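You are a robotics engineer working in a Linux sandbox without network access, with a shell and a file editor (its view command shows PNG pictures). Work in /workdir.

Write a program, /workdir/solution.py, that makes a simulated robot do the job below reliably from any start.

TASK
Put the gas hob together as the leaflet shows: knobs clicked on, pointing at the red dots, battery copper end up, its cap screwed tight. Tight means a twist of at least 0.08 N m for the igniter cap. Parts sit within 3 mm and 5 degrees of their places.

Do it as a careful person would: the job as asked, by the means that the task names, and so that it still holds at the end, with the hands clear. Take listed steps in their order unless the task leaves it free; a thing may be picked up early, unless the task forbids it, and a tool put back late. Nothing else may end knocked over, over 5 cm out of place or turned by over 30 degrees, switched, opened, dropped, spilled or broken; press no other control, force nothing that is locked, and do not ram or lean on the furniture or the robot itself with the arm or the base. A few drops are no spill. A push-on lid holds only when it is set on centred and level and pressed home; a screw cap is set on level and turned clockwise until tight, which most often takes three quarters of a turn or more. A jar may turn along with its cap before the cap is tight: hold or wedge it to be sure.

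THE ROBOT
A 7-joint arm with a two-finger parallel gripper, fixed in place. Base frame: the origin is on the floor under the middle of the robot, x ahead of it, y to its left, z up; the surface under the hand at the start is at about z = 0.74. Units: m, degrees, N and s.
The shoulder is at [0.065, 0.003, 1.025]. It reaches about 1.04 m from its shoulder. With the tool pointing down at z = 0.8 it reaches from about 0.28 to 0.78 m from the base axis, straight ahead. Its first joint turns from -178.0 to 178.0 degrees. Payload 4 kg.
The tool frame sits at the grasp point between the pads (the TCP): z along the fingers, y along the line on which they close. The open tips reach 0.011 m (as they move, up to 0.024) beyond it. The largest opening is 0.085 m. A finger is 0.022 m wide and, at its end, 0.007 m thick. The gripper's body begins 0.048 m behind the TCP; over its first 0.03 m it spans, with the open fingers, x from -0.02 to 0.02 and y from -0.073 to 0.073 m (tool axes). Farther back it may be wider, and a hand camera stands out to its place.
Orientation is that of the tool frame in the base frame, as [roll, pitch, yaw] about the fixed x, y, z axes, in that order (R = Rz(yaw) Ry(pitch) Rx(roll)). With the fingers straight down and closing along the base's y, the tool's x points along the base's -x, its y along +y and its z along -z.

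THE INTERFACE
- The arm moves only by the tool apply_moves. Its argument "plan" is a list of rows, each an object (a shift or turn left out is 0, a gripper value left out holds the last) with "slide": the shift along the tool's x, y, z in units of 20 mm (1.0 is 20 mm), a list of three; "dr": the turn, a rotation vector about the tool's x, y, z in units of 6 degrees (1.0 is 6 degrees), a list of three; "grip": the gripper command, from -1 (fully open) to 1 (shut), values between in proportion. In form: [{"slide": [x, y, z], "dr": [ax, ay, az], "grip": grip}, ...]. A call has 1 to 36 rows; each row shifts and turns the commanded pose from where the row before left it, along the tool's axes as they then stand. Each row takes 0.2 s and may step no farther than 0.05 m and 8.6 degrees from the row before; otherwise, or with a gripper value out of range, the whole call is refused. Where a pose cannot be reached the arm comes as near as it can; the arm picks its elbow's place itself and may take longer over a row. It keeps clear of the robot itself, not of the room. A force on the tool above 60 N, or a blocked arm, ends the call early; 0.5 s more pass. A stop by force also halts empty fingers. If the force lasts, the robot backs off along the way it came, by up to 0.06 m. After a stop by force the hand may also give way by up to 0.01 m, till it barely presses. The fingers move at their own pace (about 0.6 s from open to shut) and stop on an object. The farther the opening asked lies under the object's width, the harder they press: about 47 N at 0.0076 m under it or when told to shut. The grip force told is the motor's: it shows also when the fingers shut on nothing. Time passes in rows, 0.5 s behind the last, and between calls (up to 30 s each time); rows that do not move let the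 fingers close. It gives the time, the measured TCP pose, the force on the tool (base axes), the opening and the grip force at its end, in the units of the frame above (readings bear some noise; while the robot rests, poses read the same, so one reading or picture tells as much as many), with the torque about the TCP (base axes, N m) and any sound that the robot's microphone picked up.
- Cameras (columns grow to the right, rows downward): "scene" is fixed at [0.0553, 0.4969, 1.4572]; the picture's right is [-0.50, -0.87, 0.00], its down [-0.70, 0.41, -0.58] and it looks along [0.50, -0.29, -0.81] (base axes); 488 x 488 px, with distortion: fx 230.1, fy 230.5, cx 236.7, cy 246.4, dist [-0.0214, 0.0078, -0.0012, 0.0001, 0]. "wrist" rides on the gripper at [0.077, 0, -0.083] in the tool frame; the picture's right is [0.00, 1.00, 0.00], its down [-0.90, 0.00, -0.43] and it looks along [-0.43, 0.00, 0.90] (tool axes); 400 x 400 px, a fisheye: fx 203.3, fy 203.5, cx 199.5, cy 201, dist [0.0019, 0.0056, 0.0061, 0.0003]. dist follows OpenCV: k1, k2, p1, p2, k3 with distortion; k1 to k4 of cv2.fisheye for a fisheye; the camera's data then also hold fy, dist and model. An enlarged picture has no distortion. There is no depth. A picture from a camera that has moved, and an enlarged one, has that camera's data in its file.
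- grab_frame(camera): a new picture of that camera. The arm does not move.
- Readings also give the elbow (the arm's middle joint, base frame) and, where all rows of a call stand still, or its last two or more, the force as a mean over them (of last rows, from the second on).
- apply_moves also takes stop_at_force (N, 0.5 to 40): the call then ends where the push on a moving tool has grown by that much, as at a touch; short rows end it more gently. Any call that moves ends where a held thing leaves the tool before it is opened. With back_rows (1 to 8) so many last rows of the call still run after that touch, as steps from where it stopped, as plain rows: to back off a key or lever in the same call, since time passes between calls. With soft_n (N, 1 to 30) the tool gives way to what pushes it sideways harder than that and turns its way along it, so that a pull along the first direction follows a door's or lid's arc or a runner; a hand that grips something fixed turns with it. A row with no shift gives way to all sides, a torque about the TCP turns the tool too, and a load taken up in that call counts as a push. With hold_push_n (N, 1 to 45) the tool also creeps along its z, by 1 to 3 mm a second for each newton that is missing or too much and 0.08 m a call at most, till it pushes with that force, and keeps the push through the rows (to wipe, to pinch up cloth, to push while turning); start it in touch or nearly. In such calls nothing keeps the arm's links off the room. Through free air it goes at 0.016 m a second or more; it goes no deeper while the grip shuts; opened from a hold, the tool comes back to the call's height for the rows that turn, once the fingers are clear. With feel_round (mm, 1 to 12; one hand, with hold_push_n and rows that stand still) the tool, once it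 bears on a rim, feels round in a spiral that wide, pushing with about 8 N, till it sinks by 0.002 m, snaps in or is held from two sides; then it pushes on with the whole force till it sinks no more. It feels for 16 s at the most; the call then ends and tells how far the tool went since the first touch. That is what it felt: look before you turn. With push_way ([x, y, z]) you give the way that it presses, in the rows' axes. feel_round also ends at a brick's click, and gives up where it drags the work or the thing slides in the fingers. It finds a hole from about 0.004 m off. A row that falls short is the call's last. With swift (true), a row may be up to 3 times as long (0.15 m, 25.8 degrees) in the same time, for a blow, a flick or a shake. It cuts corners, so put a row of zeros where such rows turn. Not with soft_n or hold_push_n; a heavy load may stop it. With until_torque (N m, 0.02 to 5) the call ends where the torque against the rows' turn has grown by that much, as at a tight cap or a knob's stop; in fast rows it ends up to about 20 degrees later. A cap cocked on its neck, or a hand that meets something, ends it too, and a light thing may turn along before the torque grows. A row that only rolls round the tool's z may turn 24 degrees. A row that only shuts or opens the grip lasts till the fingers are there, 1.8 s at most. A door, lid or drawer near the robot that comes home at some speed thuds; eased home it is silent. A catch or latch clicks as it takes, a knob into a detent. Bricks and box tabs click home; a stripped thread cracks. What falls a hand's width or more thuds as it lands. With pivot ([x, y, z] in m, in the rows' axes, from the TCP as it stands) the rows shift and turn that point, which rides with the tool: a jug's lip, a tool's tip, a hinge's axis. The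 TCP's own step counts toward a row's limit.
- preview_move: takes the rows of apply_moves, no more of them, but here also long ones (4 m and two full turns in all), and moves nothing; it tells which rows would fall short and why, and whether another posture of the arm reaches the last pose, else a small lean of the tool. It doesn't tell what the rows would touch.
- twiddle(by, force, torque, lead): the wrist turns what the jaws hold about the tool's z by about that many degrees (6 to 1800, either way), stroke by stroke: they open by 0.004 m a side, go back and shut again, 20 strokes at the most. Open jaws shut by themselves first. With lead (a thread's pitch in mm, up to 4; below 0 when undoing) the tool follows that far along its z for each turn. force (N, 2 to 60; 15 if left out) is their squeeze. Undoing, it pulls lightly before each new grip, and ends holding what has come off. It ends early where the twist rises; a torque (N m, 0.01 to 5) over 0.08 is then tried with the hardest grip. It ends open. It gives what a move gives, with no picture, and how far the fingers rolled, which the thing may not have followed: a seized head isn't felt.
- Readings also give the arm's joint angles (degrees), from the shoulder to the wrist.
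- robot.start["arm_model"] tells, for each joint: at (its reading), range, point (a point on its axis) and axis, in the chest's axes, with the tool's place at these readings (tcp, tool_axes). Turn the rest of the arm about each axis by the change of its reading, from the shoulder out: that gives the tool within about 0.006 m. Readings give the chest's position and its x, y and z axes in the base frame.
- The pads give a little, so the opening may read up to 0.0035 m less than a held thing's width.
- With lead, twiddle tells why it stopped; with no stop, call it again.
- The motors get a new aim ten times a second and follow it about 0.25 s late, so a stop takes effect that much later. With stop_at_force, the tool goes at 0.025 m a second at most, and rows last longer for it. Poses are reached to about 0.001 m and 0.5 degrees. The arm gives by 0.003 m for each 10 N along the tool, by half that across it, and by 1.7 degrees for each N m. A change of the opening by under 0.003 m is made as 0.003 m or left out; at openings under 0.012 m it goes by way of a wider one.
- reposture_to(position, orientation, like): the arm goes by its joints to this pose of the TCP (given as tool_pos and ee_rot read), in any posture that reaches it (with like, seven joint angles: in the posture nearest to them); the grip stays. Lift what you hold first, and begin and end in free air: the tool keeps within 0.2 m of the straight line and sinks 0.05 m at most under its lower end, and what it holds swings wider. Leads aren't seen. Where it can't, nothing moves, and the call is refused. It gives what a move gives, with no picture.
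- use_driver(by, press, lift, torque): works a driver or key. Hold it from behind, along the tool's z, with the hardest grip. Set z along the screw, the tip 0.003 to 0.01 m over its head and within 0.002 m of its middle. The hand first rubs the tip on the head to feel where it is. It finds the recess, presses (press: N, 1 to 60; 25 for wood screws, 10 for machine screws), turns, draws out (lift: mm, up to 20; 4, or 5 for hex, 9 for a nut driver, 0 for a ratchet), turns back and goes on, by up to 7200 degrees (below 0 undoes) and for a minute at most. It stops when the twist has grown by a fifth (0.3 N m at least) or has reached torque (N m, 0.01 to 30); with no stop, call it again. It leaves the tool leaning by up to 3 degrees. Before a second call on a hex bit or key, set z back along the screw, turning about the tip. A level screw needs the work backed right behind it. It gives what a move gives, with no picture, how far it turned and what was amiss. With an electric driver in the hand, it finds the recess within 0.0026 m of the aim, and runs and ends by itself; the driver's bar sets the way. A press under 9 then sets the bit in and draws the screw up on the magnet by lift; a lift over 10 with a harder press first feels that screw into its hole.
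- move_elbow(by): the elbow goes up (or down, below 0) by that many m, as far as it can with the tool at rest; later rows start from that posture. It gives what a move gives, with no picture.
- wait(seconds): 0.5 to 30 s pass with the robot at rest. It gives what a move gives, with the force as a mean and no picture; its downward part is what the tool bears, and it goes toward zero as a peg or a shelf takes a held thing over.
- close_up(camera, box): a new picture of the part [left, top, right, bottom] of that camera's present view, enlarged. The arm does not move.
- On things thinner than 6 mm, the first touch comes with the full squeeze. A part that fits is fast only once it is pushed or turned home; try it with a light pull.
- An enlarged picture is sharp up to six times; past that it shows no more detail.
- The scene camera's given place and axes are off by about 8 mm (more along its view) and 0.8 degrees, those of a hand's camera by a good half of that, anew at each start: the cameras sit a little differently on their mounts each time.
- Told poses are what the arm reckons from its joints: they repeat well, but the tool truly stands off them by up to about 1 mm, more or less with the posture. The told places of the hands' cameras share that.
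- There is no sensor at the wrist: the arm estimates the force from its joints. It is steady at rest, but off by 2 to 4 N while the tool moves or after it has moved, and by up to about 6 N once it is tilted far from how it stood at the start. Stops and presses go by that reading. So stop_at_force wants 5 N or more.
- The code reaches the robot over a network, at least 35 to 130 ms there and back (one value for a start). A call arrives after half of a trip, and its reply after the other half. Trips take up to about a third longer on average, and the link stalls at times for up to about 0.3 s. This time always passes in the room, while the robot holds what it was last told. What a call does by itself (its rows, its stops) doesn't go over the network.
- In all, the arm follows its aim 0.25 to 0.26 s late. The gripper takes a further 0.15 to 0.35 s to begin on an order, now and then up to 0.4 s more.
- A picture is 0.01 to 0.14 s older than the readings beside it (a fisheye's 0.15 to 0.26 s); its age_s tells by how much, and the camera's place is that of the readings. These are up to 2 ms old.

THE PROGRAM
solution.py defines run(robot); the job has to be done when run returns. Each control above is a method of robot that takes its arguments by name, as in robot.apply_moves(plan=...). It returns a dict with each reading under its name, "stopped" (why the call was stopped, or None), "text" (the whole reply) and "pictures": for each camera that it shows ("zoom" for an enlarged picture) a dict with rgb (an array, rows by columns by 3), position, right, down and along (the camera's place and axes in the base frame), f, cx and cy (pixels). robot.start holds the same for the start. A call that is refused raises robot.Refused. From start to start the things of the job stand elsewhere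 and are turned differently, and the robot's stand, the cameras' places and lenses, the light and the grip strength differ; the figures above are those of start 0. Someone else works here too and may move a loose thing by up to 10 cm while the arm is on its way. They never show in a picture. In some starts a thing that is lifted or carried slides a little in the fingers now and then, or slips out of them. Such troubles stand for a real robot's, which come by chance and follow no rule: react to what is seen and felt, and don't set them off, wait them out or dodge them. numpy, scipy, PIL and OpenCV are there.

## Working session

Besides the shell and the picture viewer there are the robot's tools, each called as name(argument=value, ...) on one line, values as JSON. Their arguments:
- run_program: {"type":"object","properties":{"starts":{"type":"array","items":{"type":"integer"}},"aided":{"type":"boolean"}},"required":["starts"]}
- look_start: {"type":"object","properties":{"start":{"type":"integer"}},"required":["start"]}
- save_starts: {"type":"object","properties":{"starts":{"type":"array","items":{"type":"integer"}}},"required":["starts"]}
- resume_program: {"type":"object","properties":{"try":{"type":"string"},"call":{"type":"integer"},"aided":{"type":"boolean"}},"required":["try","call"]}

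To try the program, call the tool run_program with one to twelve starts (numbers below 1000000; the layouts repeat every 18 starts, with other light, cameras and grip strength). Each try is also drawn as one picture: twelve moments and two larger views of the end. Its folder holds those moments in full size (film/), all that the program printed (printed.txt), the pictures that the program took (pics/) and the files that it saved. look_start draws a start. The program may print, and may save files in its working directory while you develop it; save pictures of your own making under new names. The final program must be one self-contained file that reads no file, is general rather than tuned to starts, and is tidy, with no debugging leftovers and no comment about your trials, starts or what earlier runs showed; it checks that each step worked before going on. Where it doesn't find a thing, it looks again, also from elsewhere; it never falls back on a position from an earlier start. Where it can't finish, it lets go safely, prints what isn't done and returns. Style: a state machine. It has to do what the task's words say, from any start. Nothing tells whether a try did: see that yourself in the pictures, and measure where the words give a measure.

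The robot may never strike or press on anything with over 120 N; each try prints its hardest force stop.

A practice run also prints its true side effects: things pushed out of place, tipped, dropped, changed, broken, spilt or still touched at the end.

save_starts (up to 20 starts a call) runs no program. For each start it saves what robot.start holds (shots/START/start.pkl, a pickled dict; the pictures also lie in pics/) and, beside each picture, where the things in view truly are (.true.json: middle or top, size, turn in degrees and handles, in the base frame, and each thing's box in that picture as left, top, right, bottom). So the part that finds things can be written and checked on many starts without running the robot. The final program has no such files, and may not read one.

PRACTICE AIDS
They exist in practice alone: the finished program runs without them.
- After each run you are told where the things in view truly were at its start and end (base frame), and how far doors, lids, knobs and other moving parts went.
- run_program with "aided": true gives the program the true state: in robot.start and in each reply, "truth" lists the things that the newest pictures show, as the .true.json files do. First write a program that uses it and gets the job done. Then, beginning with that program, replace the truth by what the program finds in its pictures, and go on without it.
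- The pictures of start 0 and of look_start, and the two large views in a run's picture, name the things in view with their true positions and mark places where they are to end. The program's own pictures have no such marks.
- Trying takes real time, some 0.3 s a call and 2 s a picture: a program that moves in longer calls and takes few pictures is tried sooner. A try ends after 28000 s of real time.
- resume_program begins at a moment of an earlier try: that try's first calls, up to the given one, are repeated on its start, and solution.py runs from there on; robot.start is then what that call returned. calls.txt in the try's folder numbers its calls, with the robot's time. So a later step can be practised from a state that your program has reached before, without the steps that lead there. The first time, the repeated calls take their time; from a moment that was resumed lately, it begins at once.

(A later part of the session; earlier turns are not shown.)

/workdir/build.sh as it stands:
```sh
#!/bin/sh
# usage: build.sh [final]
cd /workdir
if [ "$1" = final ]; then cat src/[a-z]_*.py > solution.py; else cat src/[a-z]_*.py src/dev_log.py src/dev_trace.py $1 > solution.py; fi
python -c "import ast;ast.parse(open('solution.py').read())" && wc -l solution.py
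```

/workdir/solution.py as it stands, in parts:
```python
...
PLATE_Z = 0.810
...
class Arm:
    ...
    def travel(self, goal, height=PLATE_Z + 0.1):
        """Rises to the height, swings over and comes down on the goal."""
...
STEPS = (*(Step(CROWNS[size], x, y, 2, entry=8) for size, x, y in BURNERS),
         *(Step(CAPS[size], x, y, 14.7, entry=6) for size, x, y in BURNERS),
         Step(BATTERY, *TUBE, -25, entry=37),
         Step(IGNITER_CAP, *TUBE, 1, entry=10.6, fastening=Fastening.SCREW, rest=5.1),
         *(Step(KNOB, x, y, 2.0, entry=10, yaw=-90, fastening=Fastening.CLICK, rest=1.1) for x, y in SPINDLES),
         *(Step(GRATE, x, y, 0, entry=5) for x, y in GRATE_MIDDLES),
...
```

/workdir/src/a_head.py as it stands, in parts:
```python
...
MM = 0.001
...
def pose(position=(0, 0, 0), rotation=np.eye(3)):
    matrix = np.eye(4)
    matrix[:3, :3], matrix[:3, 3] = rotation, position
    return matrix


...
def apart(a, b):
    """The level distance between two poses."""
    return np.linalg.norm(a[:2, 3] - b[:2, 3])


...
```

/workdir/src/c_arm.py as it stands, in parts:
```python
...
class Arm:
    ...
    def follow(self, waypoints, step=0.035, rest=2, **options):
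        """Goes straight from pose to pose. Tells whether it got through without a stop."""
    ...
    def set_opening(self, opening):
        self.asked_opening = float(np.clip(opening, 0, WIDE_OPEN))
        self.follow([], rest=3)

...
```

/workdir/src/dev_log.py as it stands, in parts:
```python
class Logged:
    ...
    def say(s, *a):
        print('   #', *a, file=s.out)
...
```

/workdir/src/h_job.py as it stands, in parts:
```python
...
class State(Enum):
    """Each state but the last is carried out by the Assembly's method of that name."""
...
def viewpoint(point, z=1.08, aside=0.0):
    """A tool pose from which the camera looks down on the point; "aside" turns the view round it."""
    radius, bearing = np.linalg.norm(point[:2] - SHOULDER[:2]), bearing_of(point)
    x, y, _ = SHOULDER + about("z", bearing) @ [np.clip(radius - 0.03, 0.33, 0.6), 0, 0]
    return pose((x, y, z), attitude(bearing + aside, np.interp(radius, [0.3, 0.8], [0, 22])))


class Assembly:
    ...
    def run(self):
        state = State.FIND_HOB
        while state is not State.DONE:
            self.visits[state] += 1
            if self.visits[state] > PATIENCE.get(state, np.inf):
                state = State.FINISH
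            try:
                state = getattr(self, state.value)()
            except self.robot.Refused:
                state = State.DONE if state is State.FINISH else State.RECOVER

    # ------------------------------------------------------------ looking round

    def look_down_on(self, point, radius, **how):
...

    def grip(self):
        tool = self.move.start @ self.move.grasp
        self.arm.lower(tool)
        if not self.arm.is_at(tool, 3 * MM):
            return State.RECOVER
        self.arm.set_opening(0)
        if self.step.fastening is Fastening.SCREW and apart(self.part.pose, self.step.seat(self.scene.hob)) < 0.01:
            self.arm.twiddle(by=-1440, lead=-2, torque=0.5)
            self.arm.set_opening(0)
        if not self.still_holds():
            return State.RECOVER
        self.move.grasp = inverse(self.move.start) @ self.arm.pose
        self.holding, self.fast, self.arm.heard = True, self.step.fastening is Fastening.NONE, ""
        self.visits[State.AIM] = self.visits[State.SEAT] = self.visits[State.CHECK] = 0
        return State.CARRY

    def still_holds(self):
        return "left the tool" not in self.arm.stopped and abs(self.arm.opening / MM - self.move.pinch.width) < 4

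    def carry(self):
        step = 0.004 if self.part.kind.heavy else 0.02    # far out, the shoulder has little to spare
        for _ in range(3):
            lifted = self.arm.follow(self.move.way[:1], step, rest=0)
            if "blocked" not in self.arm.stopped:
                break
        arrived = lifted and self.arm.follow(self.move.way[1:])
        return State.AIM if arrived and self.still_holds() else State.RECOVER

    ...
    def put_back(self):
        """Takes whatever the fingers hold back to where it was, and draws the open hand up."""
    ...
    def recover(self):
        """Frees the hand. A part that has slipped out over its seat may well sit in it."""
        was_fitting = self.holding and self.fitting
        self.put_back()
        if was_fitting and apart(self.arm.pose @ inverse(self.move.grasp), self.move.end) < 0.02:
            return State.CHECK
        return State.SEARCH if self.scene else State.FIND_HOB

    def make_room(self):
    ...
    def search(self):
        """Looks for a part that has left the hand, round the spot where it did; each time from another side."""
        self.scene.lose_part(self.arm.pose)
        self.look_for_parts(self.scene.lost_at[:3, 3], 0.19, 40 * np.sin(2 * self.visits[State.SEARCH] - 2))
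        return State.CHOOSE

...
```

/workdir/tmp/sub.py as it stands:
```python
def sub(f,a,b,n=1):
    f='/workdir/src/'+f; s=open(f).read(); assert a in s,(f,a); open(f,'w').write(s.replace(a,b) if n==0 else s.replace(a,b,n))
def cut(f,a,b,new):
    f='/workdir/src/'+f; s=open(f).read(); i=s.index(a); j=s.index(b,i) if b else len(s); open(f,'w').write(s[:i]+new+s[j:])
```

```bash
cd /workdir && cat > tmp/slips.py <<'EOF'
import glob,re,collections
tot=collections.Counter(); 
for d in sorted(glob.glob('/workdir/runs/0[1-9]*_start*')):
    if d.split('/')[-1][:3] in ('032','023','024','025'): continue
    try: L=open(d+'/log.txt').read().split('\n')
    except: continue
    cur=None; t0=None; g=None
    for i,l in enumerate(L):
        m=re.search(r'==== (.*?) at ',l)
        if m: cur=m.group(1)
        m=re.search(r' t([\d.]+) \[([-\d., ]+)\]',l)
        if m: t=float(m.group(1)); p=[float(v) for v in m.group(2).split(',')]
        if 'grip -> CARRY' in l: t0=t; g=p; tot[re.sub(r'(large|medium|small) ','',str(cur)).split('/')[0]]+=1
        if 'left the tool' in l and t0:
            print(d.split('/')[-1],cur,'dt %.1f'%(t-t0),'rise %.0f'%(p[2]-g[2]),'moved %.0f'%(((p[0]-g[0])**2+(p[1]-g[1])**2)**.5), re.search(r'plan=\d+',l).group(0), re.search(r'row \d+',l) and re.search(r'row \d+',l).group(0))
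print(tot)
EOF
python tmp/slips.py
```

```text
017_start0 medium crown dt 1.5 rise 84 moved 1 plan=6 row 5
017_start3 medium crown dt 1.8 rise 106 moved 1 plan=6 row 6
017_start6 medium crown dt 1.8 rise 105 moved 1 plan=6 row 6
017_start6 small cap dt 1.4 rise 85 moved 1 plan=6 row 5
018_start0 knob dt 1.1 rise 70 moved 1 plan=6 row 4
018_start12 medium crown dt 1.4 rise 80 moved 1 plan=6 row 5
018_start12 knob dt 1.7 rise 120 moved 1 plan=6 row 6
018_start2 small cap dt 1.6 rise 86 moved 1 plan=6 row 5
018_start6 grate dt 5.0 rise 130 moved 1 plan=6 row 6
018_start6 grate dt 2.1 rise 107 moved 1 plan=7 row 6
027_start10 large crown dt 3.4 rise 105 moved 128 plan=8 row 4
027_start13 small crown dt 1.2 rise 62 moved 1 plan=6 row 4
027_start13 grate dt 3.0 rise 50 moved 1 plan=30 row 13
027_start6 knob dt 1.8 rise 118 moved 1 plan=6 row 6
031_start10 medium crown dt 3.1 rise 108 moved 100 plan=14 row 4
031_start10 medium cap dt 3.7 rise 112 moved 208 plan=15 row 7
031_start16 knob dt 1.4 rise 84 moved 1 plan=6 row 5
031_start16 grate dt 8.1 rise 120 moved 123 plan=14 row 5
034_start18 knob dt 9.4 rise 61 moved 287 plan=31 row 16
Counter({'crown': 137, 'cap': 127, 'knob': 118, 'grate': 67, 'igniter cap': 44, 'battery': 24, 'trivet': 18, 'None': 1})
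```

```bash
cd /workdir && cat > tmp/ed.py <<'EOF'
exec(open('/workdir/tmp/sub.py').read())
sub('h_job.py','''                state = State.DONE if state is State.FINISH else State.RECOVER
''','''                state = State.DONE if state is State.FINISH else State.RECOVER
        left = self.scene.steps_left if self.scene else STEPS
        print("Not done: " + ", ".join(step.kind.name for step in left) if left else "The hob is put together.")
''')
sub('h_job.py','''        self.put_back()
        self.arm.travel(viewpoint(np.array([0.45, 0, PLATE_Z])))
        left = self.scene.steps_left if self.scene else STEPS
        print("Not done: " + ", ".join(step.kind.name for step in left) if left else "The hob is put together.")
''','''        """Lets go and takes the hand clear of the hob."""
        self.put_back()
        self.arm.travel(viewpoint(np.array([0.45, 0, PLATE_Z])))
''')
sub('h_job.py','''        was_fitting = self.holding and self.fitting
''','''        was_fitting = self.holding and self.fitting
        if self.holding and not self.still_holds():
            print(f"The {self.part.kind.name} has slipped out of the fingers.")
''')
sub('h_job.py','''    def grip(self):
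''','''    def grip(self):
        """Shuts the fingers on the part. A cap that sits badly on its tube is unscrewed first."""
''')
sub('h_job.py','''    def carry(self):
        step = 0.004 if self.part.kind.heavy else 0.02    # far out, the shoulder has little to spare
''','''    def carry(self):
        """Lifts the part and takes it over its end pose; a heavy one slowly, for the shoulder's sake."""
        step = 0.004 if self.part.kind.heavy else 0.02
''')
EOF
python tmp/ed.py; ./build.sh final; awk 'length>120{print FILENAME": "FNR": "length}' solution.py
cat > tmp/unused.py <<'EOF'
import ast,re,collections
s=open('/workdir/solution.py').read(); t=ast.parse(s)
names=collections.Counter(re.findall(r'[A-Za-z_]\w*',s))
for n in ast.walk(t):
    if isinstance(n,(ast.FunctionDef,ast.ClassDef)) and names[n.name]<2: print('unused def',n.name)
    if isinstance(n,(ast.Import,ast.ImportFrom)):
        for a in n.names:
            if names[a.asname or a.name]<2: print('unused import',a.name)
    if isinstance(n,ast.Name) and isinstance(n.ctx,ast.Store) and names[n.id]<2: print('unused name',n.id)
    if isinstance(n,ast.Attribute) and isinstance(n.ctx,ast.Store) and names[n.attr]<2: print('unused attr',n.attr)
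    if isinstance(n,ast.FunctionDef):
        loads={x.id for x in ast.walk(n) if isinstance(x,ast.Name) and isinstance(x.ctx,ast.Load)}
        for x in ast.walk(n):
            if isinstance(x,ast.Name) and isinstance(x.ctx,ast.Store) and x.id not in loads and x.id!='_': print('unused local',n.name,x.id)
        for a in n.args.args:
            if a.arg not in loads and a.arg!='self': print('unused arg',n.name,a.arg)
EOF
python tmp/unused.py
```

```text
1563 solution.py
```

run_program(starts=[100,101,102,103,104,105])

```text
start 100: the program ran to its end; ended at 820 s after 305 calls; force stops 0; side effects: none; picture: runs/036_start100/film.png
truly, at the start (base frame, m): large burner crown middle [0.338, 0.28, 0.749], turned -68.0 degrees; large burner cap middle [0.37, -0.46, 0.747], turned -175.0 degrees; medium burner crown middle [0.305, 0.425, 0.749], turned -65.0 degrees; medium burner cap middle [0.427, -0.357, 0.747], turned -86.0 degrees; small burner crown middle [0.3, 0.179, 0.749], turned -8.0 degrees; small burner cap middle [0.285, -0.332, 0.747], turned -123.0 degrees; medium burner crown middle [0.485, 0.476, 0.749], turned 7.0 degrees; medium burner cap middle [0.292, -0.435, 0.747], turned 89.0 degrees; pan grate middle [0.657, 0.324, 0.761], turned -87.0 degrees; pan grate middle [0.627, -0.442, 0.761], turned -90.0 degrees; coffee pot trivet middle [0.356, -0.646, 0.746], turned 112.0 degrees; igniter battery middle [0.422, -0.52, 0.765], turned 124.0 degrees; hob knob middle [0.394, 0.372, 0.751], turned -107.0 degrees; hob knob middle [0.467, 0.405, 0.751], turned -68.0 degrees; hob knob middle [0.378, 0.548, 0.751], turned 160.0 degrees; hob knob middle [0.567, 0.528, 0.751], turned 90.0 degrees
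truly, at the end (base frame, m): large burner crown middle [0.428, 0.095, 0.821], turned -98.0 degrees; large burner cap middle [0.427, 0.095, 0.832], turned -101.0 degrees; medium burner crown middle [0.572, -0.105, 0.821], turned -139.0 degrees; medium burner cap middle [0.572, 0.095, 0.832], turned -11.0 degrees; small burner cap middle [0.427, -0.105, 0.832], turned -48.0 degrees; medium burner crown middle [0.573, 0.095, 0.821], turned -23.0 degrees; medium burner cap middle [0.573, -0.105, 0.832], turned 134.0 degrees; pan grate middle [0.5, 0.095, 0.831], turned -90.0 degrees; pan grate middle [0.5, -0.105, 0.831], turned -90.0 degrees; coffee pot trivet middle [0.427, -0.104, 0.85], turned 150.0 degrees; hob knob middle [0.561, -0.255, 0.824], turned -90.0 degrees; hob knob middle [0.5, -0.255, 0.824], turned -90.0 degrees; hob knob middle [0.439, -0.255, 0.824], turned -90.0 degrees; hob knob middle [0.378, -0.255, 0.824], turned -90.0 degrees; igniter cap middle [0.622, -0.255, 0.828], turned 53.0 degrees; table gas hob middle [0.511, -0.047, 0.783], turned -90.0 degrees
The hob is put together.

start 101: the program ran to its end; ended at 826 s after 298 calls; force stops 0; side effects: none; picture: runs/036_start101/film.png
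truly, at the start (base frame, m): large burner crown middle [0.239, 0.444, 0.749], turned 167.0 degrees; large burner cap middle [0.38, -0.32, 0.747], turned -126.0 degrees; medium burner crown middle [0.228, 0.27, 0.749], turned 24.0 degrees; medium burner cap middle [0.386, -0.211, 0.747], turned -103.0 degrees; small burner crown middle [0.364, 0.525, 0.749], turned -38.0 degrees; small burner cap middle [0.256, -0.212, 0.747], turned -114.0 degrees; medium burner crown middle [0.328, 0.408, 0.749], turned 146.0 degrees; medium burner cap middle [0.256, -0.363, 0.747], turned -154.0 degrees; pan grate middle [0.57, 0.496, 0.761], turned -80.0 degrees; pan grate middle [0.644, -0.295, 0.761], turned -83.0 degrees; coffee pot trivet middle [0.316, -0.531, 0.746], turned -88.0 degrees; igniter battery middle [0.576, -0.503, 0.765], turned -23.0 degrees; hob knob middle [0.301, 0.622, 0.751], turned 161.0 degrees; hob knob middle [0.32, 0.686, 0.751], turned -172.0 degrees; hob knob middle [0.274, 0.535, 0.751], turned 152.0 degrees; hob knob middle [0.517, 0.655, 0.751], turned -31.0 degrees
truly, at the end (base frame, m): large burner crown middle [0.377, 0.245, 0.821], turned 107.0 degrees; large burner cap middle [0.378, 0.245, 0.832], turned -36.0 degrees; medium burner crown middle [0.523, 0.045, 0.821], turned -6.0 degrees; medium burner cap middle [0.523, 0.244, 0.832], turned -13.0 degrees; small burner crown middle [0.377, 0.045, 0.821], turned -83.0 degrees; small burner cap middle [0.377, 0.044, 0.832], turned -39.0 degrees; medium burner crown middle [0.523, 0.245, 0.821], turned 101.0 degrees; medium burner cap middle [0.522, 0.045, 0.832], turned -95.0 degrees; pan grate middle [0.451, 0.245, 0.831], turned -90.0 degrees; pan grate middle [0.45, 0.045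, 0.831], turned -90.0 degrees; coffee pot trivet middle [0.377, 0.045, 0.85], turned 30.0 degrees; hob knob middle [0.45, -0.105, 0.824], turned -90.0 degrees; hob knob middle [0.389, -0.105, 0.824], turned -90.0 degrees; hob knob middle [0.511, -0.105, 0.824], turned -90.0 degrees; hob knob middle [0.328, -0.105, 0.824], turned -90.0 degrees; igniter cap middle [0.572, -0.105, 0.828], turned 171.0 degrees
The hob is put together.

start 102: the program ran to its end; ended at 1198 s after 441 calls; force stops 0; side effects: none; picture: runs/036_start102/film.png
truly, at the start (base frame, m): large burner crown middle [0.44, 0.607, 0.749], turned 107.0 degrees; large burner cap middle [0.456, -0.412, 0.747], turned -103.0 degrees; medium burner crown middle [0.344, 0.613, 0.749], turned -74.0 degrees; medium burner cap middle [0.275, -0.266, 0.747], turned -93.0 degrees; small burner crown middle [0.305, 0.537, 0.749], turned 113.0 degrees; small burner cap middle [0.28, -0.384, 0.747], turned 123.0 degrees; medium burner crown middle [0.286, 0.128, 0.749], turned 107.0 degrees; medium burner cap middle [0.405, -0.322, 0.747], turned -147.0 degrees; pan grate middle [0.714, 0.481, 0.761], turned -153.0 degrees; pan grate middle [0.677, -0.417, 0.761], turned -72.0 degrees; coffee pot trivet middle [0.342, -0.53, 0.746], turned 100.0 degrees; igniter battery middle [0.523, -0.605, 0.765], turned 16.0 degrees; hob knob middle [0.376, 0.372, 0.751], turned -102.0 degrees; hob knob middle [0.304, 0.402, 0.751], turned -113.0 degrees; hob knob middle [0.479, 0.361, 0.751], turned -33.0 degrees; hob knob middle [0.405, 0.499, 0.751], turned -66.0 degrees
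truly, at the end (base frame, m): large burner cap middle [0.427, 0.145, 0.832], turned -61.0 degrees; medium burner cap middle [0.573, -0.055, 0.832], turned -63.0 degrees; small burner crown middle [0.428, -0.055, 0.821], turned 41.0 degrees; small burner cap middle [0.428, -0.055, 0.832], turned 168.0 degrees; medium burner crown middle [0.573, 0.145, 0.821], turned 139.0 degrees; medium burner cap middle [0.573, 0.145, 0.832], turned -87.0 degrees; pan grate middle [0.5, 0.145, 0.831], turned -90.0 degrees; pan grate middle [0.5, -0.055, 0.831], turned -90.0 degrees; coffee pot trivet middle [0.428, -0.055, 0.85], turned 149.0 degrees; hob knob middle [0.5, -0.205, 0.824], turned -90.0 degrees; hob knob middle [0.439, -0.205, 0.824], turned -90.0 degrees; hob knob middle [0.561, -0.205, 0.824], turned -90.0 degrees; hob knob middle [0.378, -0.205, 0.824], turned -90.0 degrees; igniter cap middle [0.622, -0.205, 0.828], turned -8.0 degrees; table gas hob middle [0.511, 0.003, 0.783], turned -90.0 degrees
The medium crown has slipped out of the fingers.
The small crown has slipped out of the fingers.
The trivet has slipped out of the fingers.
The hob is put together.

start 103: the program ran to its end; ended at 761 s after 291 calls; force stops 0; side effects: none; picture: runs/036_start103/film.png
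truly, at the start (base frame, m): large burner crown middle [0.276, 0.198, 0.749], turned 174.0 degrees; large burner cap middle [0.385, -0.422, 0.747], turned -81.0 degrees; medium burner crown middle [0.376, 0.322, 0.749], turned -38.0 degrees; medium burner cap middle [0.47, -0.321, 0.747], turned -104.0 degrees; small burner crown middle [0.283, 0.308, 0.749], turned -18.0 degrees; small burner cap middle [0.359, -0.296, 0.747], turned 99.0 degrees; medium burner crown middle [0.391, 0.616, 0.749], turned 13.0 degrees; medium burner cap middle [0.293, -0.402, 0.747], turned -18.0 degrees; pan grate middle [0.584, 0.384, 0.761], turned -93.0 degrees; pan grate middle [0.677, -0.378, 0.761], turned -85.0 degrees; coffee pot trivet middle [0.335, -0.593, 0.746], turned -22.0 degrees; igniter battery middle [0.513, -0.512, 0.765], turned -151.0 degrees; hob knob middle [0.307, 0.577, 0.751], turned -18.0 degrees; hob knob middle [0.382, 0.445, 0.751], turned 113.0 degrees; hob knob middle [0.371, 0.543, 0.751], turned 4.0 degrees; hob knob middle [0.493, 0.599, 0.751], turned 4.0 degrees
truly, at the end (base frame, m): large burner cap middle [0.427, 0.145, 0.832], turned -21.0 degrees; medium burner crown middle [0.573, 0.146, 0.821], turned -69.0 degrees; medium burner cap middle [0.573, 0.145, 0.832], turned -44.0 degrees; small burner crown middle [0.427, -0.055, 0.821], turned -94.0 degrees; small burner cap middle [0.426, -0.055, 0.832], turned 158.0 degrees; medium burner cap middle [0.573, -0.055, 0.832], turned 42.0 degrees; pan grate middle [0.5, 0.145, 0.831], turned -90.0 degrees; pan grate middle [0.501, -0.055, 0.831], turned -90.0 degrees; coffee pot trivet middle [0.427, -0.055, 0.85], turned 30.0 degrees; hob knob middle [0.439, -0.205, 0.824], turned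 -90.0 degrees; hob knob middle [0.561, -0.205, 0.824], turned -89.0 degrees; hob knob middle [0.5, -0.205, 0.824], turned -90.0 degrees; hob knob middle [0.378, -0.205, 0.824], turned -90.0 degrees; igniter cap middle [0.622, -0.205, 0.828], turned -154.0 degrees; table gas hob middle [0.511, 0.003, 0.783], turned -90.0 degrees
The hob is put together.

start 104: the program ran to its end; ended at 1044 s after 384 calls; force stops 0; side effects: none; picture: runs/036_start104/film.png
truly, at the start (base frame, m): large burner crown middle [0.361, 0.668, 0.749], turned 111.0 degrees; large burner cap middle [0.455, -0.376, 0.747], turned -104.0 degrees; medium burner crown middle [0.437, 0.409, 0.749], turned -86.0 degrees; medium burner cap middle [0.413, -0.292, 0.747], turned -92.0 degrees; small burner crown middle [0.336, 0.214, 0.749], turned -128.0 degrees; small burner cap middle [0.337, -0.205, 0.747], turned 33.0 degrees; medium burner crown middle [0.352, 0.421, 0.749], turned 107.0 degrees; medium burner cap middle [0.335, -0.335, 0.747], turned -173.0 degrees; pan grate middle [0.74, 0.459, 0.761], turned -90.0 degrees; pan grate middle [0.665, -0.337, 0.761], turned -91.0 degrees; coffee pot trivet middle [0.422, -0.548, 0.746], turned 7.0 degrees; igniter battery middle [0.547, -0.489, 0.765], turned 1.0 degrees; hob knob middle [0.328, 0.579, 0.751], turned -158.0 degrees; hob knob middle [0.511, 0.384, 0.751], turned -88.0 degrees; hob knob middle [0.599, 0.625, 0.751], turned -62.0 degrees; hob knob middle [0.444, 0.61, 0.751], turned 179.0 degrees
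truly, at the end (base frame, m): large burner crown middle [0.477, 0.195, 0.821], turned 74.0 degrees; large burner cap middle [0.477, 0.195, 0.832], turned -29.0 degrees; medium burner crown middle [0.623, 0.195, 0.821], turned -115.0 degrees; medium burner cap middle [0.623, 0.195, 0.832], turned -32.0 degrees; small burner crown middle [0.477, -0.005, 0.821], turned -158.0 degrees; small burner cap middle [0.477, -0.005, 0.832], turned 48.0 degrees; medium burner cap middle [0.622, -0.005, 0.832], turned -128.0 degrees; pan grate middle [0.551, 0.195, 0.831], turned -90.0 degrees; pan grate middle [0.551, -0.005, 0.831], turned -90.0 degrees; coffee pot trivet middle [0.477, -0.005, 0.85], turned 29.0 degrees; hob knob middle [0.55, -0.155, 0.824], turned -90.0 degrees; hob knob middle [0.611, -0.155, 0.824], turned -90.0 degrees; hob knob middle [0.428, -0.155, 0.824], turned -90.0 degrees; hob knob middle [0.489, -0.155, 0.824], turned -90.0 degrees; igniter cap middle [0.672, -0.155, 0.828], turned 88.0 degrees; table gas hob middle [0.561, 0.052, 0.783], turned -90.0 degrees
The hob is put together.

start 105: the program ran to its end; ended at 771 s after 293 calls; force stops 0; side effects: none; picture: runs/036_start105/film.png
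truly, at the start (base frame, m): large burner crown middle [0.353, 0.416, 0.749], turned -123.0 degrees; large burner cap middle [0.395, -0.36, 0.747], turned -90.0 degrees; medium burner crown middle [0.545, 0.488, 0.749], turned -173.0 degrees; medium burner cap middle [0.408, -0.276, 0.747], turned 100.0 degrees; small burner crown middle [0.327, 0.64, 0.749], turned 73.0 degrees; small burner cap middle [0.312, -0.292, 0.747], turned 14.0 degrees; medium burner crown middle [0.535, 0.391, 0.749], turned -3.0 degrees; medium burner cap middle [0.313, -0.378, 0.747], turned 170.0 degrees; pan grate middle [0.738, 0.49, 0.761], turned -163.0 degrees; pan grate middle [0.605, -0.34, 0.761], turned -90.0 degrees; coffee pot trivet middle [0.35, -0.545, 0.746], turned -136.0 degrees; igniter battery middle [0.43, -0.441, 0.765], turned -179.0 degrees; hob knob middle [0.274, 0.468, 0.751], turned -160.0 degrees; hob knob middle [0.457, 0.459, 0.751], turned -168.0 degrees; hob knob middle [0.34, 0.534, 0.751], turned -63.0 degrees; hob knob middle [0.503, 0.592, 0.751], turned -6.0 degrees
truly, at the end (base frame, m): large burner crown middle [0.426, 0.195, 0.821], turned -170.0 degrees; large burner cap middle [0.427, 0.195, 0.832], turned -15.0 degrees; medium burner crown middle [0.573, -0.005, 0.821], turned 143.0 degrees; medium burner cap middle [0.573, 0.195, 0.832], turned 145.0 degrees; small burner crown middle [0.427, -0.005, 0.821], turned 12.0 degrees; small burner cap middle [0.427, -0.005, 0.832], turned 59.0 degrees; medium burner crown middle [0.573, 0.195, 0.821], turned -34.0 degrees; medium burner cap middle [0.574, -0.005, 0.832], turned -130.0 degrees; pan grate middle [0.5, 0.196, 0.831], turned -90.0 degrees; pan grate middle [0.501, -0.005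, 0.831], turned -90.0 degrees; coffee pot trivet middle [0.428, -0.005, 0.85], turned -90.0 degrees; hob knob middle [0.5, -0.155, 0.824], turned -90.0 degrees; hob knob middle [0.561, -0.155, 0.824], turned -90.0 degrees; hob knob middle [0.439, -0.155, 0.824], turned -90.0 degrees; hob knob middle [0.378, -0.155, 0.824], turned -90.0 degrees; igniter cap middle [0.622, -0.155, 0.828], turned -41.0 degrees
The hob is put together.
```

```bash
cd /workdir && cp -r src old/src_036 && cp solution.py old/solution_036.py
```

```text
(no output)
```

View /workdir/runs/036_start102/film.png

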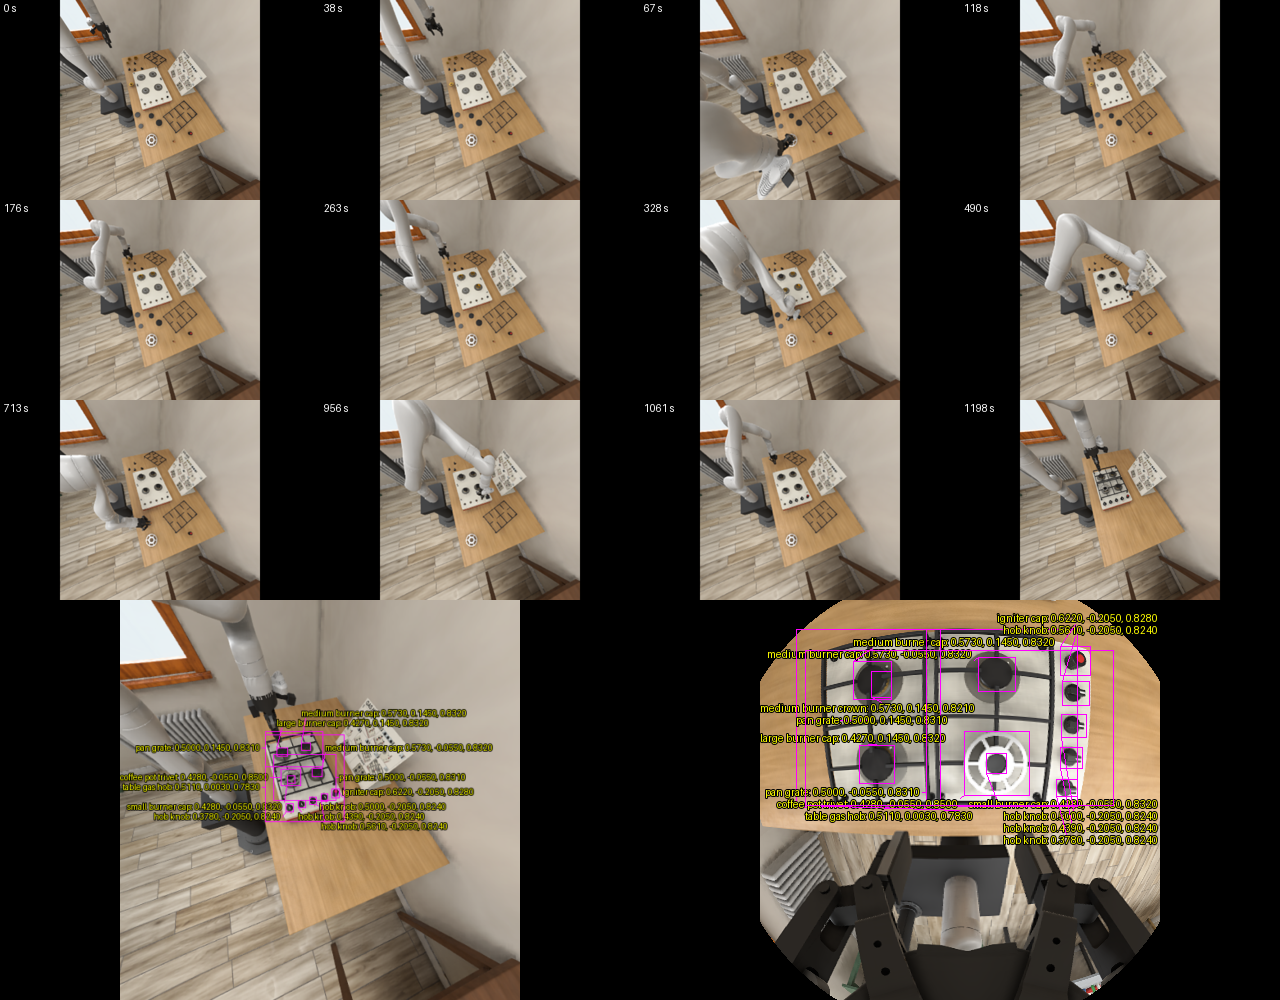

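```bash
cd /workdir && cat > tmp/gdrop.py <<'EOF'


# dev test: let grates / trivet fall after they have gone so far
_carry = Assembly.carry
def carry(self):
    n = len(self.scene.fitted)
    if GDROPS.get(n) and self.fitting:
        far = GDROPS[n].pop(0); way = self.move.way
        k = next((i for i, t in enumerate(way) if apart(t, way[0]) > far), len(way) - 1)
        self.arm.follow(way[:1], 0.004); self.arm.follow(way[1:k + 1])
        self.arm.set_opening((self.move.pinch.width + self.move.pinch.spare) * MM)
        _LOG.say('DROPPED', self.step.kind.name, np.round(self.arm.pose[:3, 3], 3).tolist())
        return State.RECOVER
    return _carry(self)
Assembly.carry = carry
EOF
for r in 031_start14 031_start17 031_start13 031_start10; do echo $r; grep -n -B7 "==== grate" runs/$r/log.txt | grep -E "check -> CHOOSE|close_up|====" | head -4 | cut -c1-150; grep -B2 "check -> CHOOSE" runs/$r/log.txt | grep -c . ; done; python - <<'EOF'
import re
for r in ('14','17','13','10','15'):
    n=0;last=0
    for l in open(f'/workdir/runs/031_start{r}/log.txt'):
        m=re.match(r'(\d+) ',l)
        if m: last=int(m.group(1))
        if 'check -> CHOOSE' in l:
            n+=1
            if n in (14,15,16): print(r,n,last)
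EOF
```

```text
031_start14
499-278 close_up {'box': [137, 141, 259, 263]}
501-   # check -> CHOOSE 0.2s 
503-280 close_up {'box': [91, 19, 306, 235]}
505:   # plan -> APPROACH 0.1s ==== grate at [0.74, 0.46, 0.74] fitting True pinch w6 yaw0 lean 30 cost 8.8
67
031_start17
461-254 close_up {'box': [139, 138, 262, 261]}
463-   # check -> CHOOSE 0.2s 
465-256 close_up {'box': [84, 42, 311, 269]}
467:   # plan -> APPROACH 0.1s ==== grate at [0.555, 0.18, 0.74] fitting True pinch w30 yaw45 lean 0 cost 0.9
67
031_start13
452-251 close_up {'box': [139, 166, 257, 284]}
454-   # check -> CHOOSE 0.2s 
456-253 close_up {'box': [86, 54, 310, 278]}
458:   # plan -> APPROACH 0.1s ==== grate at [0.585, 0.384, 0.74] fitting True pinch w30 yaw45 lean 0 cost 0.5
67
031_start10
495-277 close_up {'box': [138, 137, 263, 262]}
497-   # check -> CHOOSE 0.2s 
499-279 close_up {'box': [86, 48, 311, 273]}
501:   # plan -> APPROACH 0.1s ==== grate at [0.656, 0.324, 0.74] fitting True pinch w30 yaw45 lean 0 cost 0.6
67
14 14 278
14 15 291
14 16 305
17 14 254
17 15 267
17 16 282
13 14 251
13 15 264
13 16 280
10 14 277
10 15 290
10 16 304
15 14 236
15 15 249
15 16 263
```

```bash
cd /workdir && cat > tmp/gres.sh <<'EOF'
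#!/bin/sh
# gres.sh RUN nfitted STATE 'GDROPS dict'
cd /workdir; python tmp/res.py $1 $2 $3; cat tmp/gdrop.py >> solution.py; echo "GDROPS = $4" >> solution.py
EOF
chmod +x tmp/gres.sh; tmp/gres.sh 031_13 14 CHOOSE '{14: [0.08], 15: [0.16], 16: [0.3]}'
```

```text
1651 solution.py
```

resume_program(try="031_start13", call=251)

```text
start 13: the program ran to its end; ended at 930 s after 106 calls; force stops 0; side effects: none; picture: runs/037_start13/film.png
truly, at the start (base frame, m): large burner crown middle [0.276, 0.198, 0.749], turned 174.0 degrees; large burner cap middle [0.385, -0.422, 0.747], turned -81.0 degrees; medium burner crown middle [0.377, 0.321, 0.749], turned -38.0 degrees; medium burner cap middle [0.47, -0.321, 0.747], turned -104.0 degrees; small burner crown middle [0.283, 0.308, 0.749], turned -18.0 degrees; small burner cap middle [0.359, -0.296, 0.747], turned 98.0 degrees; medium burner crown middle [0.391, 0.616, 0.749], turned 13.0 degrees; medium burner cap middle [0.293, -0.402, 0.747], turned -18.0 degrees; pan grate middle [0.584, 0.384, 0.761], turned -93.0 degrees; pan grate middle [0.677, -0.378, 0.761], turned -85.0 degrees; coffee pot trivet middle [0.335, -0.594, 0.746], turned -22.0 degrees; igniter battery middle [0.512, -0.512, 0.765], turned -151.0 degrees; hob knob middle [0.307, 0.576, 0.751], turned -18.0 degrees; hob knob middle [0.382, 0.445, 0.751], turned 112.0 degrees; hob knob middle [0.371, 0.543, 0.751], turned 4.0 degrees; hob knob middle [0.493, 0.599, 0.751], turned 4.0 degrees
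truly, at the end (base frame, m): large burner cap middle [0.426, 0.145, 0.832], turned -21.0 degrees; medium burner crown middle [0.574, 0.145, 0.821], turned -67.0 degrees; medium burner cap middle [0.575, 0.145, 0.832], turned -46.0 degrees; small burner crown middle [0.427, -0.055, 0.821], turned -93.0 degrees; small burner cap middle [0.427, -0.055, 0.832], turned 158.0 degrees; medium burner cap middle [0.574, -0.055, 0.832], turned 42.0 degrees; pan grate middle [0.5, 0.145, 0.831], turned -90.0 degrees; pan grate middle [0.501, -0.055, 0.831], turned -90.0 degrees; coffee pot trivet middle [0.427, -0.055, 0.85], turned 90.0 degrees; hob knob middle [0.439, -0.205, 0.824], turned -90.0 degrees; hob knob middle [0.561, -0.205, 0.824], turned -90.0 degrees; hob knob middle [0.5, -0.205, 0.824], turned -90.0 degrees; hob knob middle [0.378, -0.205, 0.824], turned -90.0 degrees; igniter cap middle [0.622, -0.205, 0.828], turned 174.0 degrees; table gas hob middle [0.511, 0.002, 0.783], turned -90.0 degrees
The grate has slipped out of the fingers.
The grate has slipped out of the fingers.
The trivet has slipped out of the fingers.
```

```bash
cd /workdir; grep -E "#" runs/037_start13/log.txt | grep -E "DROPPED|search|====|examine|survey|recover" | cut -c1-220
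```

```text
   # plan -> APPROACH 0.1s ==== grate at [0.585, 0.384, 0.74] fitting True pinch w30 yaw45 lean 0 cost 0.5
   # DROPPED grate [0.5, 0.384, 0.905]
   # recover -> SEARCH 0.0s 
   # search -> CHOOSE 3.1s ([('grate', 0, 0.677, -0.378, 0.74, 0.99), ('grate', 0, 0.504, 0.389, 0.74, 0.98)], 'SUS', [])
   # plan -> APPROACH 0.1s ==== grate at [0.504, 0.389, 0.74] fitting True pinch w30 yaw45 lean 0 cost 0.5
   # plan -> APPROACH 0.1s ==== grate at [0.677, -0.378, 0.74] fitting True pinch w6 yaw0 lean 10 cost 2.6
   # DROPPED grate [0.476, -0.381, 0.914]
   # recover -> SEARCH 0.0s 
   # search -> CHOOSE 3.8s ([('grate', 0, 0.497, -0.38, 0.74, 0.99)], 'SUS', [])
   # plan -> APPROACH 0.1s ==== grate at [0.497, -0.38, 0.74] fitting True pinch w30 yaw135 lean 0 cost 0.6
   # plan -> APPROACH 0.2s ==== trivet at [0.335, -0.594, 0.74] fitting True pinch w56 yaw0 lean 0 cost 3.0
   # DROPPED trivet [0.361, -0.269, 0.89]
   # recover -> SEARCH 0.0s 
   # search -> CHOOSE 3.6s ([('trivet', 0, 0.399, -0.301, 0.74, 0.92)], 'SUS', [[0.361, -0.268, 0.74], [0.425, -0.276, 0.74], [0.391, -0.266, 0.74]])
   # plan -> APPROACH 0.2s ==== trivet at [0.399, -0.301, 0.74] fitting True pinch w56 yaw0 lean 0 cost 3.7
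```

```bash
cd /workdir && sed -i 's/if apart(t, way\[0\]) > far/if apart(t, way[-1]) < far/' tmp/gdrop.py && tmp/gres.sh 031_13 14 CHOOSE '{14: [0.17], 15: [0.26], 16: [0.2]}'
```

```text
1651 solution.py
```

resume_program(try="031_start13", call=251)

```text
start 13: the program ran to its end; ended at 1147 s after 176 calls; force stops 0; side effects: hob body was pushed out of place; picture: runs/038_start13/film.png
truly, at the start (base frame, m): large burner crown middle [0.276, 0.198, 0.749], turned 174.0 degrees; large burner cap middle [0.385, -0.422, 0.747], turned -81.0 degrees; medium burner crown middle [0.377, 0.321, 0.749], turned -38.0 degrees; medium burner cap middle [0.47, -0.321, 0.747], turned -104.0 degrees; small burner crown middle [0.283, 0.308, 0.749], turned -18.0 degrees; small burner cap middle [0.359, -0.296, 0.747], turned 98.0 degrees; medium burner crown middle [0.391, 0.616, 0.749], turned 13.0 degrees; medium burner cap middle [0.293, -0.402, 0.747], turned -18.0 degrees; pan grate middle [0.584, 0.384, 0.761], turned -93.0 degrees; pan grate middle [0.677, -0.378, 0.761], turned -85.0 degrees; coffee pot trivet middle [0.335, -0.594, 0.746], turned -22.0 degrees; igniter battery middle [0.512, -0.512, 0.765], turned -151.0 degrees; hob knob middle [0.307, 0.576, 0.751], turned -18.0 degrees; hob knob middle [0.382, 0.445, 0.751], turned 112.0 degrees; hob knob middle [0.371, 0.543, 0.751], turned 4.0 degrees; hob knob middle [0.493, 0.599, 0.751], turned 4.0 degrees
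truly, at the end (base frame, m): large burner crown middle [0.434, 0.047, 0.821], turned 147.0 degrees; large burner cap middle [0.434, 0.046, 0.832], turned -36.0 degrees; medium burner crown middle [0.576, 0.011, 0.821], turned -84.0 degrees; medium burner cap middle [0.598, -0.062, 0.817], turned 118.0 degrees; small burner crown middle [0.387, -0.147, 0.821], turned -107.0 degrees; small burner cap middle [0.386, -0.147, 0.832], turned 144.0 degrees; medium burner crown middle [0.528, -0.182, 0.821], turned -65.0 degrees; medium burner cap middle [0.529, -0.182, 0.832], turned 28.0 degrees; pan grate middle [0.745, -0.183, 0.796], turned -136.0 degrees; pan grate middle [0.652, -0.386, 0.795], turned -87.0 degrees; coffee pot trivet middle [0.335, -0.594, 0.746], turned -22.0 degrees; hob knob middle [0.361, -0.295, 0.824], turned -104.0 degrees; hob knob middle [0.479, -0.325, 0.824], turned -104.0 degrees; hob knob middle [0.42, -0.31, 0.824], turned -104.0 degrees; hob knob middle [0.302, -0.28, 0.824], turned -105.0 degrees; igniter cap middle [0.538, -0.34, 0.828], turned 158.0 degrees
The grate has slipped out of the fingers.
```

```bash
cd /workdir && awk '/DROPPED/{p=1} p' runs/038_start13/log.txt | cut -c1-270 | head -70
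```

```text
   # DROPPED grate [0.5, 0.281, 0.905]
34 apply plan=3 t753.8 [500.2, 281.1, 904.8] [180.0, 0.1, 43.4] F [-0.4, -2.2, -0.9] M [0.36, -0.23, -0.02] w 50.4 g 0.0 q [25, 37, -13, 82, 9, 62, 4]  
35 apply plan=3 t755.1 [500.4, 281.9, 910.1] [180.0, 0.1, 43.4] F [-0.9, -1.9, -2.2] M [0.27, -0.17, -0.14] w 50.4 g 0.0 q [25, 37, -13, 82, 9, 63, 4]  
   # recover -> SEARCH 0.0s 
36 apply plan=8 t757.3 [475.6, 265.6, 1080.6] [-179.8, -9.7, 32.5] F [0.0, -0.6, -1.6] M [0.06, 0.04, -0.28] w 50.4 g 0.1 q [24, 19, -13, 79, 4, 73, -4]  
37 close_up {'box': [114, 74, 283, 242]}
   # search -> CHOOSE 4.9s ([('grate', 0, 0.677, -0.378, 0.74, 0.99)], 'SUS', [])
38 apply plan=20 t767.0 [570.3, -314.2, 1079.9] [-179.9, -18.8, -31.6] F [0.4, -2.0, 0.1] M [0.24, 0.14, -0.01] w 50.4 g 0.1 q [-25, 26, 12, 69, -7, 66, 5]  
39 close_up {'box': [86, 39, 310, 263]}
   # choose -> PLAN 5.6s 
   # plan -> APPROACH 0.1s ==== grate at [0.677, -0.378, 0.74] fitting True pinch w6 yaw0 lean 10 cost 2.7
40 apply plan=11 t775.6 [652.6, -380.3, 837.9] [-179.7, -10.0, 4.5] F [0.2, -2.3, -1.3] M [0.33, -0.17, -0.06] w 30.4 g 0.0 q [-35, 60, 1, 48, -9, 65, 44]  
41 close_up {'box': [71, 49, 326, 304]}
   # approach fit s0.97 v0.65 d [-0.4, -0.0, 0.0] r [0.0, 0.0, -0.1]
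   # approach -> GRIP 0.1s 
42 apply plan=14 stop_at_force=6 t779.2 [652.5, -380.1, 786.0] [-179.7, -10.0, 4.5] F [-0.1, -0.5, 0.6] M [0.02, -0.04, -0.08] w 30.4 g 0.2 q [-35, 63, 1, 50, -9, 59, 44]  
43 apply plan=3 t781.0 [652.4, -380.2, 786.1] [179.9, -9.7, 4.6] F [0.4, -1.5, -0.1] M [0.17, 0.07, -0.03] w 5.7 g 45.6 q [-35, 63, 1, 51, -8, 59, 44]  
   # grip -> CARRY 0.0s 
44 apply plan=30 t787.6 [652.4, -380.5, 905.0] [-180.0, -9.8, 4.6] F [0.8, -2.1, -8.3] M [0.22, 0.25, -0.07] w 5.7 g 45.7 q [-35, 57, 2, 42, -8, 74, 42]  
45 apply plan=24 t793.4 [476.3, 145.4, 905.0] [180.0, -10.0, 0.0] F [0.3, -2.7, -8.5] M [0.31, 0.08, -0.11] w 5.7 g 46.0 q [22, 21, 0, 110, 6, 40, -26]  
   # carry -> AIM 0.0s 
46 close_up {'box': [38, 21, 356, 339]}
   # held s0.83 v0.69 d [0.1, 0.3, -0.5] r [-0.0, 0.0, -0.1]
   # hob_as_seen fit s0.71 v0.50 d [0.6, -0.0, 0.2] r [0.0, 0.0, 0.0]
   # aim -> SEAT 0.2s 
47 apply plan=15 stop_at_force=6 t796.4 [477.1, 145.6, 879.7] [-179.5, -9.9, -0.1] F [-1.1, -2.0, -5.9] M [0.32, -0.13, 0.09] w 6.1 g 45.8 q [21, 24, 0, 112, 5, 35, -25] stopped in row 10: the force on the tool changed by as much  
48 apply plan=12 hold_push_n=10 push_way=[-0.17192910027940958, 0.008596591504468884, 0.9850718162101778] feel_round=3 t801.5 [479.1, 144.1, 871.0] [-175.9, -10.5, -2.0] F [2.6, -0.4, -5.2] M [0.55, -0.24, -0.03] w 6.1 g 45.5 q [17, 24, -2, 114, 2, 31, -22] stopped in r
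49 apply plan=5 t803.1 [477.9, 143.5, 905.8] [-176.5, -10.1, -1.6] F [-0.3, -1.0, -8.8] M [0.13, 0.03, -0.07] w 6.1 g 46.4 q [17, 21, -2, 111, 2, 38, -22]  
   # seat -> AIM 0.0s height left 49.3
50 close_up {'box': [45, 22, 361, 339]}
   # held s0.88 v0.69 d [-1.4, 0.2, -0.9] r [0.4, 2.3, -0.1]
   # hob_as_seen fit s0.72 v0.49 d [0.2, -0.1, 0.2] r [0.0, 0.0, 0.0]
51 apply plan=3 t804.7 [474.9, 144.6, 905.1] [179.3, -11.8, 0.5] F [0.8, -1.7, -7.2] M [0.11, 0.24, 0.05] w 6.1 g 45.9 q [23, 21, 1, 112, 8, 38, -28]  
   # aim -> AIM 0.3s 
52 close_up {'box': [39, 26, 353, 341]}
   # held s0.84 v0.70 d [-0.0, -0.0, -0.1] r [-0.1, -0.0, -0.0]
   # hob_as_seen fit s0.71 v0.45 d [0.1, 0.2, -0.0] r [0.0, 0.0, 0.0]
   # aim -> SEAT 0.2s 
53 apply plan=15 stop_at_force=6 t807.9 [475.1, 145.6, 877.5] [-179.3, -12.4, 0.2] F [0.4, -0.2, -5.1] M [0.45, -0.13, -0.05] w 6.1 g 45.7 q [22, 23, 0, 115, 8, 31, -28] stopped in row 11: the force on the tool changed by as much  
54 apply plan=12 hold_push_n=10 push_way=[-0.21473532716706317, 0.011932006040171096, 0.9765993889504088] feel_round=3 t816.7 [471.0, 141.3, 864.5] [179.3, -13.8, 2.3] F [0.8, -2.7, -1.3] M [0.43, 0.27, -0.06] w 6.1 g 46.4 q [24, 24, 2, 118, 10, 26, -29] stopped in row 
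55 apply plan=5 t818.3 [471.3, 141.6, 905.6] [178.9, -13.9, 2.4] F [0.6, -1.6, -8.1] M [0.15, 0.18, -0.09] w 6.1 g 45.9 q [24, 19, 1, 114, 10, 34, -28]  
   # seat -> AIM 0.0s height left 49.8
56 close_up {'box': [39, 31, 352, 343]}
   # held s0.81 v0.70 d [-1.2, 0.1, -0.8] r [0.1, 1.9, 0.0]
   # hob_as_seen fit s0.75 v0.46 d [0.1, 0.1, 0.2] r [0.0, 0.0, 0.0]
57 apply plan=3 t819.8 [474.9, 145.3, 905.0] [179.3, -13.9, 0.5] F [0.7, -3.1, -7.2] M [0.32, 0.25, -0.06] w 6.1 g 46.0 q [25, 20, 2, 114, 10, 35, -30]  
   # aim -> AIM 0.2s 
58 close_up {'box': [40, 32, 351, 343]}
   # held s0.88 v0.59 d [-0.3, -0.2, 0.1] r [-0.0, 0.1, 0.0]
   # hob_as_seen fit s0.72 v0.40 d [0.1, 0.2, 0.0] r [0.0, 0.0, 0.0]
   # aim -> SEAT 0.2s 
59 apply plan=15 stop_at_force=6 t822.9 [475.9, 146.6, 877.2] [-179.9, -14.3, 0.2] F [0.8, -0.5, -4.9] M [0.5, -0.05, -0.12] w 6.1 g 45.9 q [25, 23, 2, 116, 10, 28, -31] stopped in row 11: the force on the tool changed by as much  
60 apply plan=12 hold_push_n=10 push_way=[-0.2469990127227429, 0.0016912506430261198, 0.9690142555118849] feel_round=3 t831.6 [475.9, 143.4, 869.4] [-176.8, -15.8, -1.6] F [3.2, -1.5, -3.7] M [0.59, 0.24, -0.07] w 6.3 g 46.2 q [21, 22, 0, 119, 8, 23, -29] stopped in row
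61 apply plan=5 t833.2 [475.6, 144.2, 905.5] [-177.5, -15.8, -1.4] F [1.1, -2.7, -8.1] M [0.34, 0.16, -0.09] w 6.1 g 46.0 q [22, 18, 0, 116, 7, 30, -29]  
   # seat -> RECOVER 0.0s height left 49.8
62 apply plan=26 t839.7 [653.8, -379.8, 909.2] [179.5, -9.8, 4.6] F [-0.1, -1.8, -9.0] M [0.09, 0.09, -0.09] w 6.1 g 46.3 q [-35, 56, 1, 42, -7, 74, 41]  
63 apply plan=33 stop_at_force=6 t842.7 [651.1, -380.9, 875.7] [179.9, -14.0, 4.7] F [1.3, -2.9, -6.9] M [0.38, 0.28, 0.04] w 6.1 g 45.8 q [-38, 55, -2, 52, -9, 63, 45] stopped in row 12: the force on the tool changed by as much  
64 apply plan=3 t845.0 [651.1, -381.0, 876.1] [179.9, -14.0, 4.7] F [0.8, -2.9, -1.2] M [0.34, -0.08, -0.07] w 30.0 g 0.1 q [-38, 55, -2, 52, -9, 63, 45]  
65 apply plan=5 t846.6 [650.8, -380.5, 910.4] [179.9, -14.0, 4.7] F [1.2, -1.5, -0.1] M [0.09, 0.08, -0.01] w 30.0 g 0.0 q [-38, 53, -2, 49, -9, 68, 44]  
   # recover -> SEARCH 0.0s 
66 apply plan=9 t849.1 [564.4, -324.5, 1079.8] [179.8, -17.8, 3.8] F [0.8, -1.9, 0.5] M [0.15, -0.03, -0.01] w 30.0 g 0.0 q [-41, 30, -4, 62, -10, 74, 43]  
67 close_up {'box': [140, 79, 304, 243]}
   # search -> CHOOSE 2.8s ([], 'SUS', [])
   # choose -> SURVEY 0.0s 
68 apply plan=19 t856.4 [342.5, 170.2, 1080.0] [179.9, 0.2, 31.2] F [0.9, -1.6, -1.3] M [0.14, 0.06, -0.12] w 30.0 g 0.0 q [5, 4, -28, 96, 2, 80, -2]  
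69 repos  t858.5 [342.8, 169.8, 1080.1] [179.9, 0.1, 31.1] F [1.5, -0.9, -1.2] M [0.08, 0.19, -0.02] w 30.0 g 0.1 q [26, 3, -5, 97, 0, 80, 0]  
70 close_up {'box': [114, 94, 282, 262]}
71 apply plan=8 t865.0 [332.4, 347.2, 1079.8] [-179.9, -7.4, 51.7] F [1.0, -3.1, -1.1] M [0.37, -0.03, -0.13] w 30.0 g 0.0 q [43, 13, -11, 86, 3, 74, -2]  
72 close_up {'box': [109, 62, 287, 240]}
73 apply plan=9 t870.0 [321.2, 540.0, 1080.4] [-179.8, -16.3, 64.3] F [-0.2, -3.5, -2.4] M [0.49, -0.09, -0.06] w 30.0 g 0.1 q [55, 29, -16, 65, 9, 71, -5]  
```

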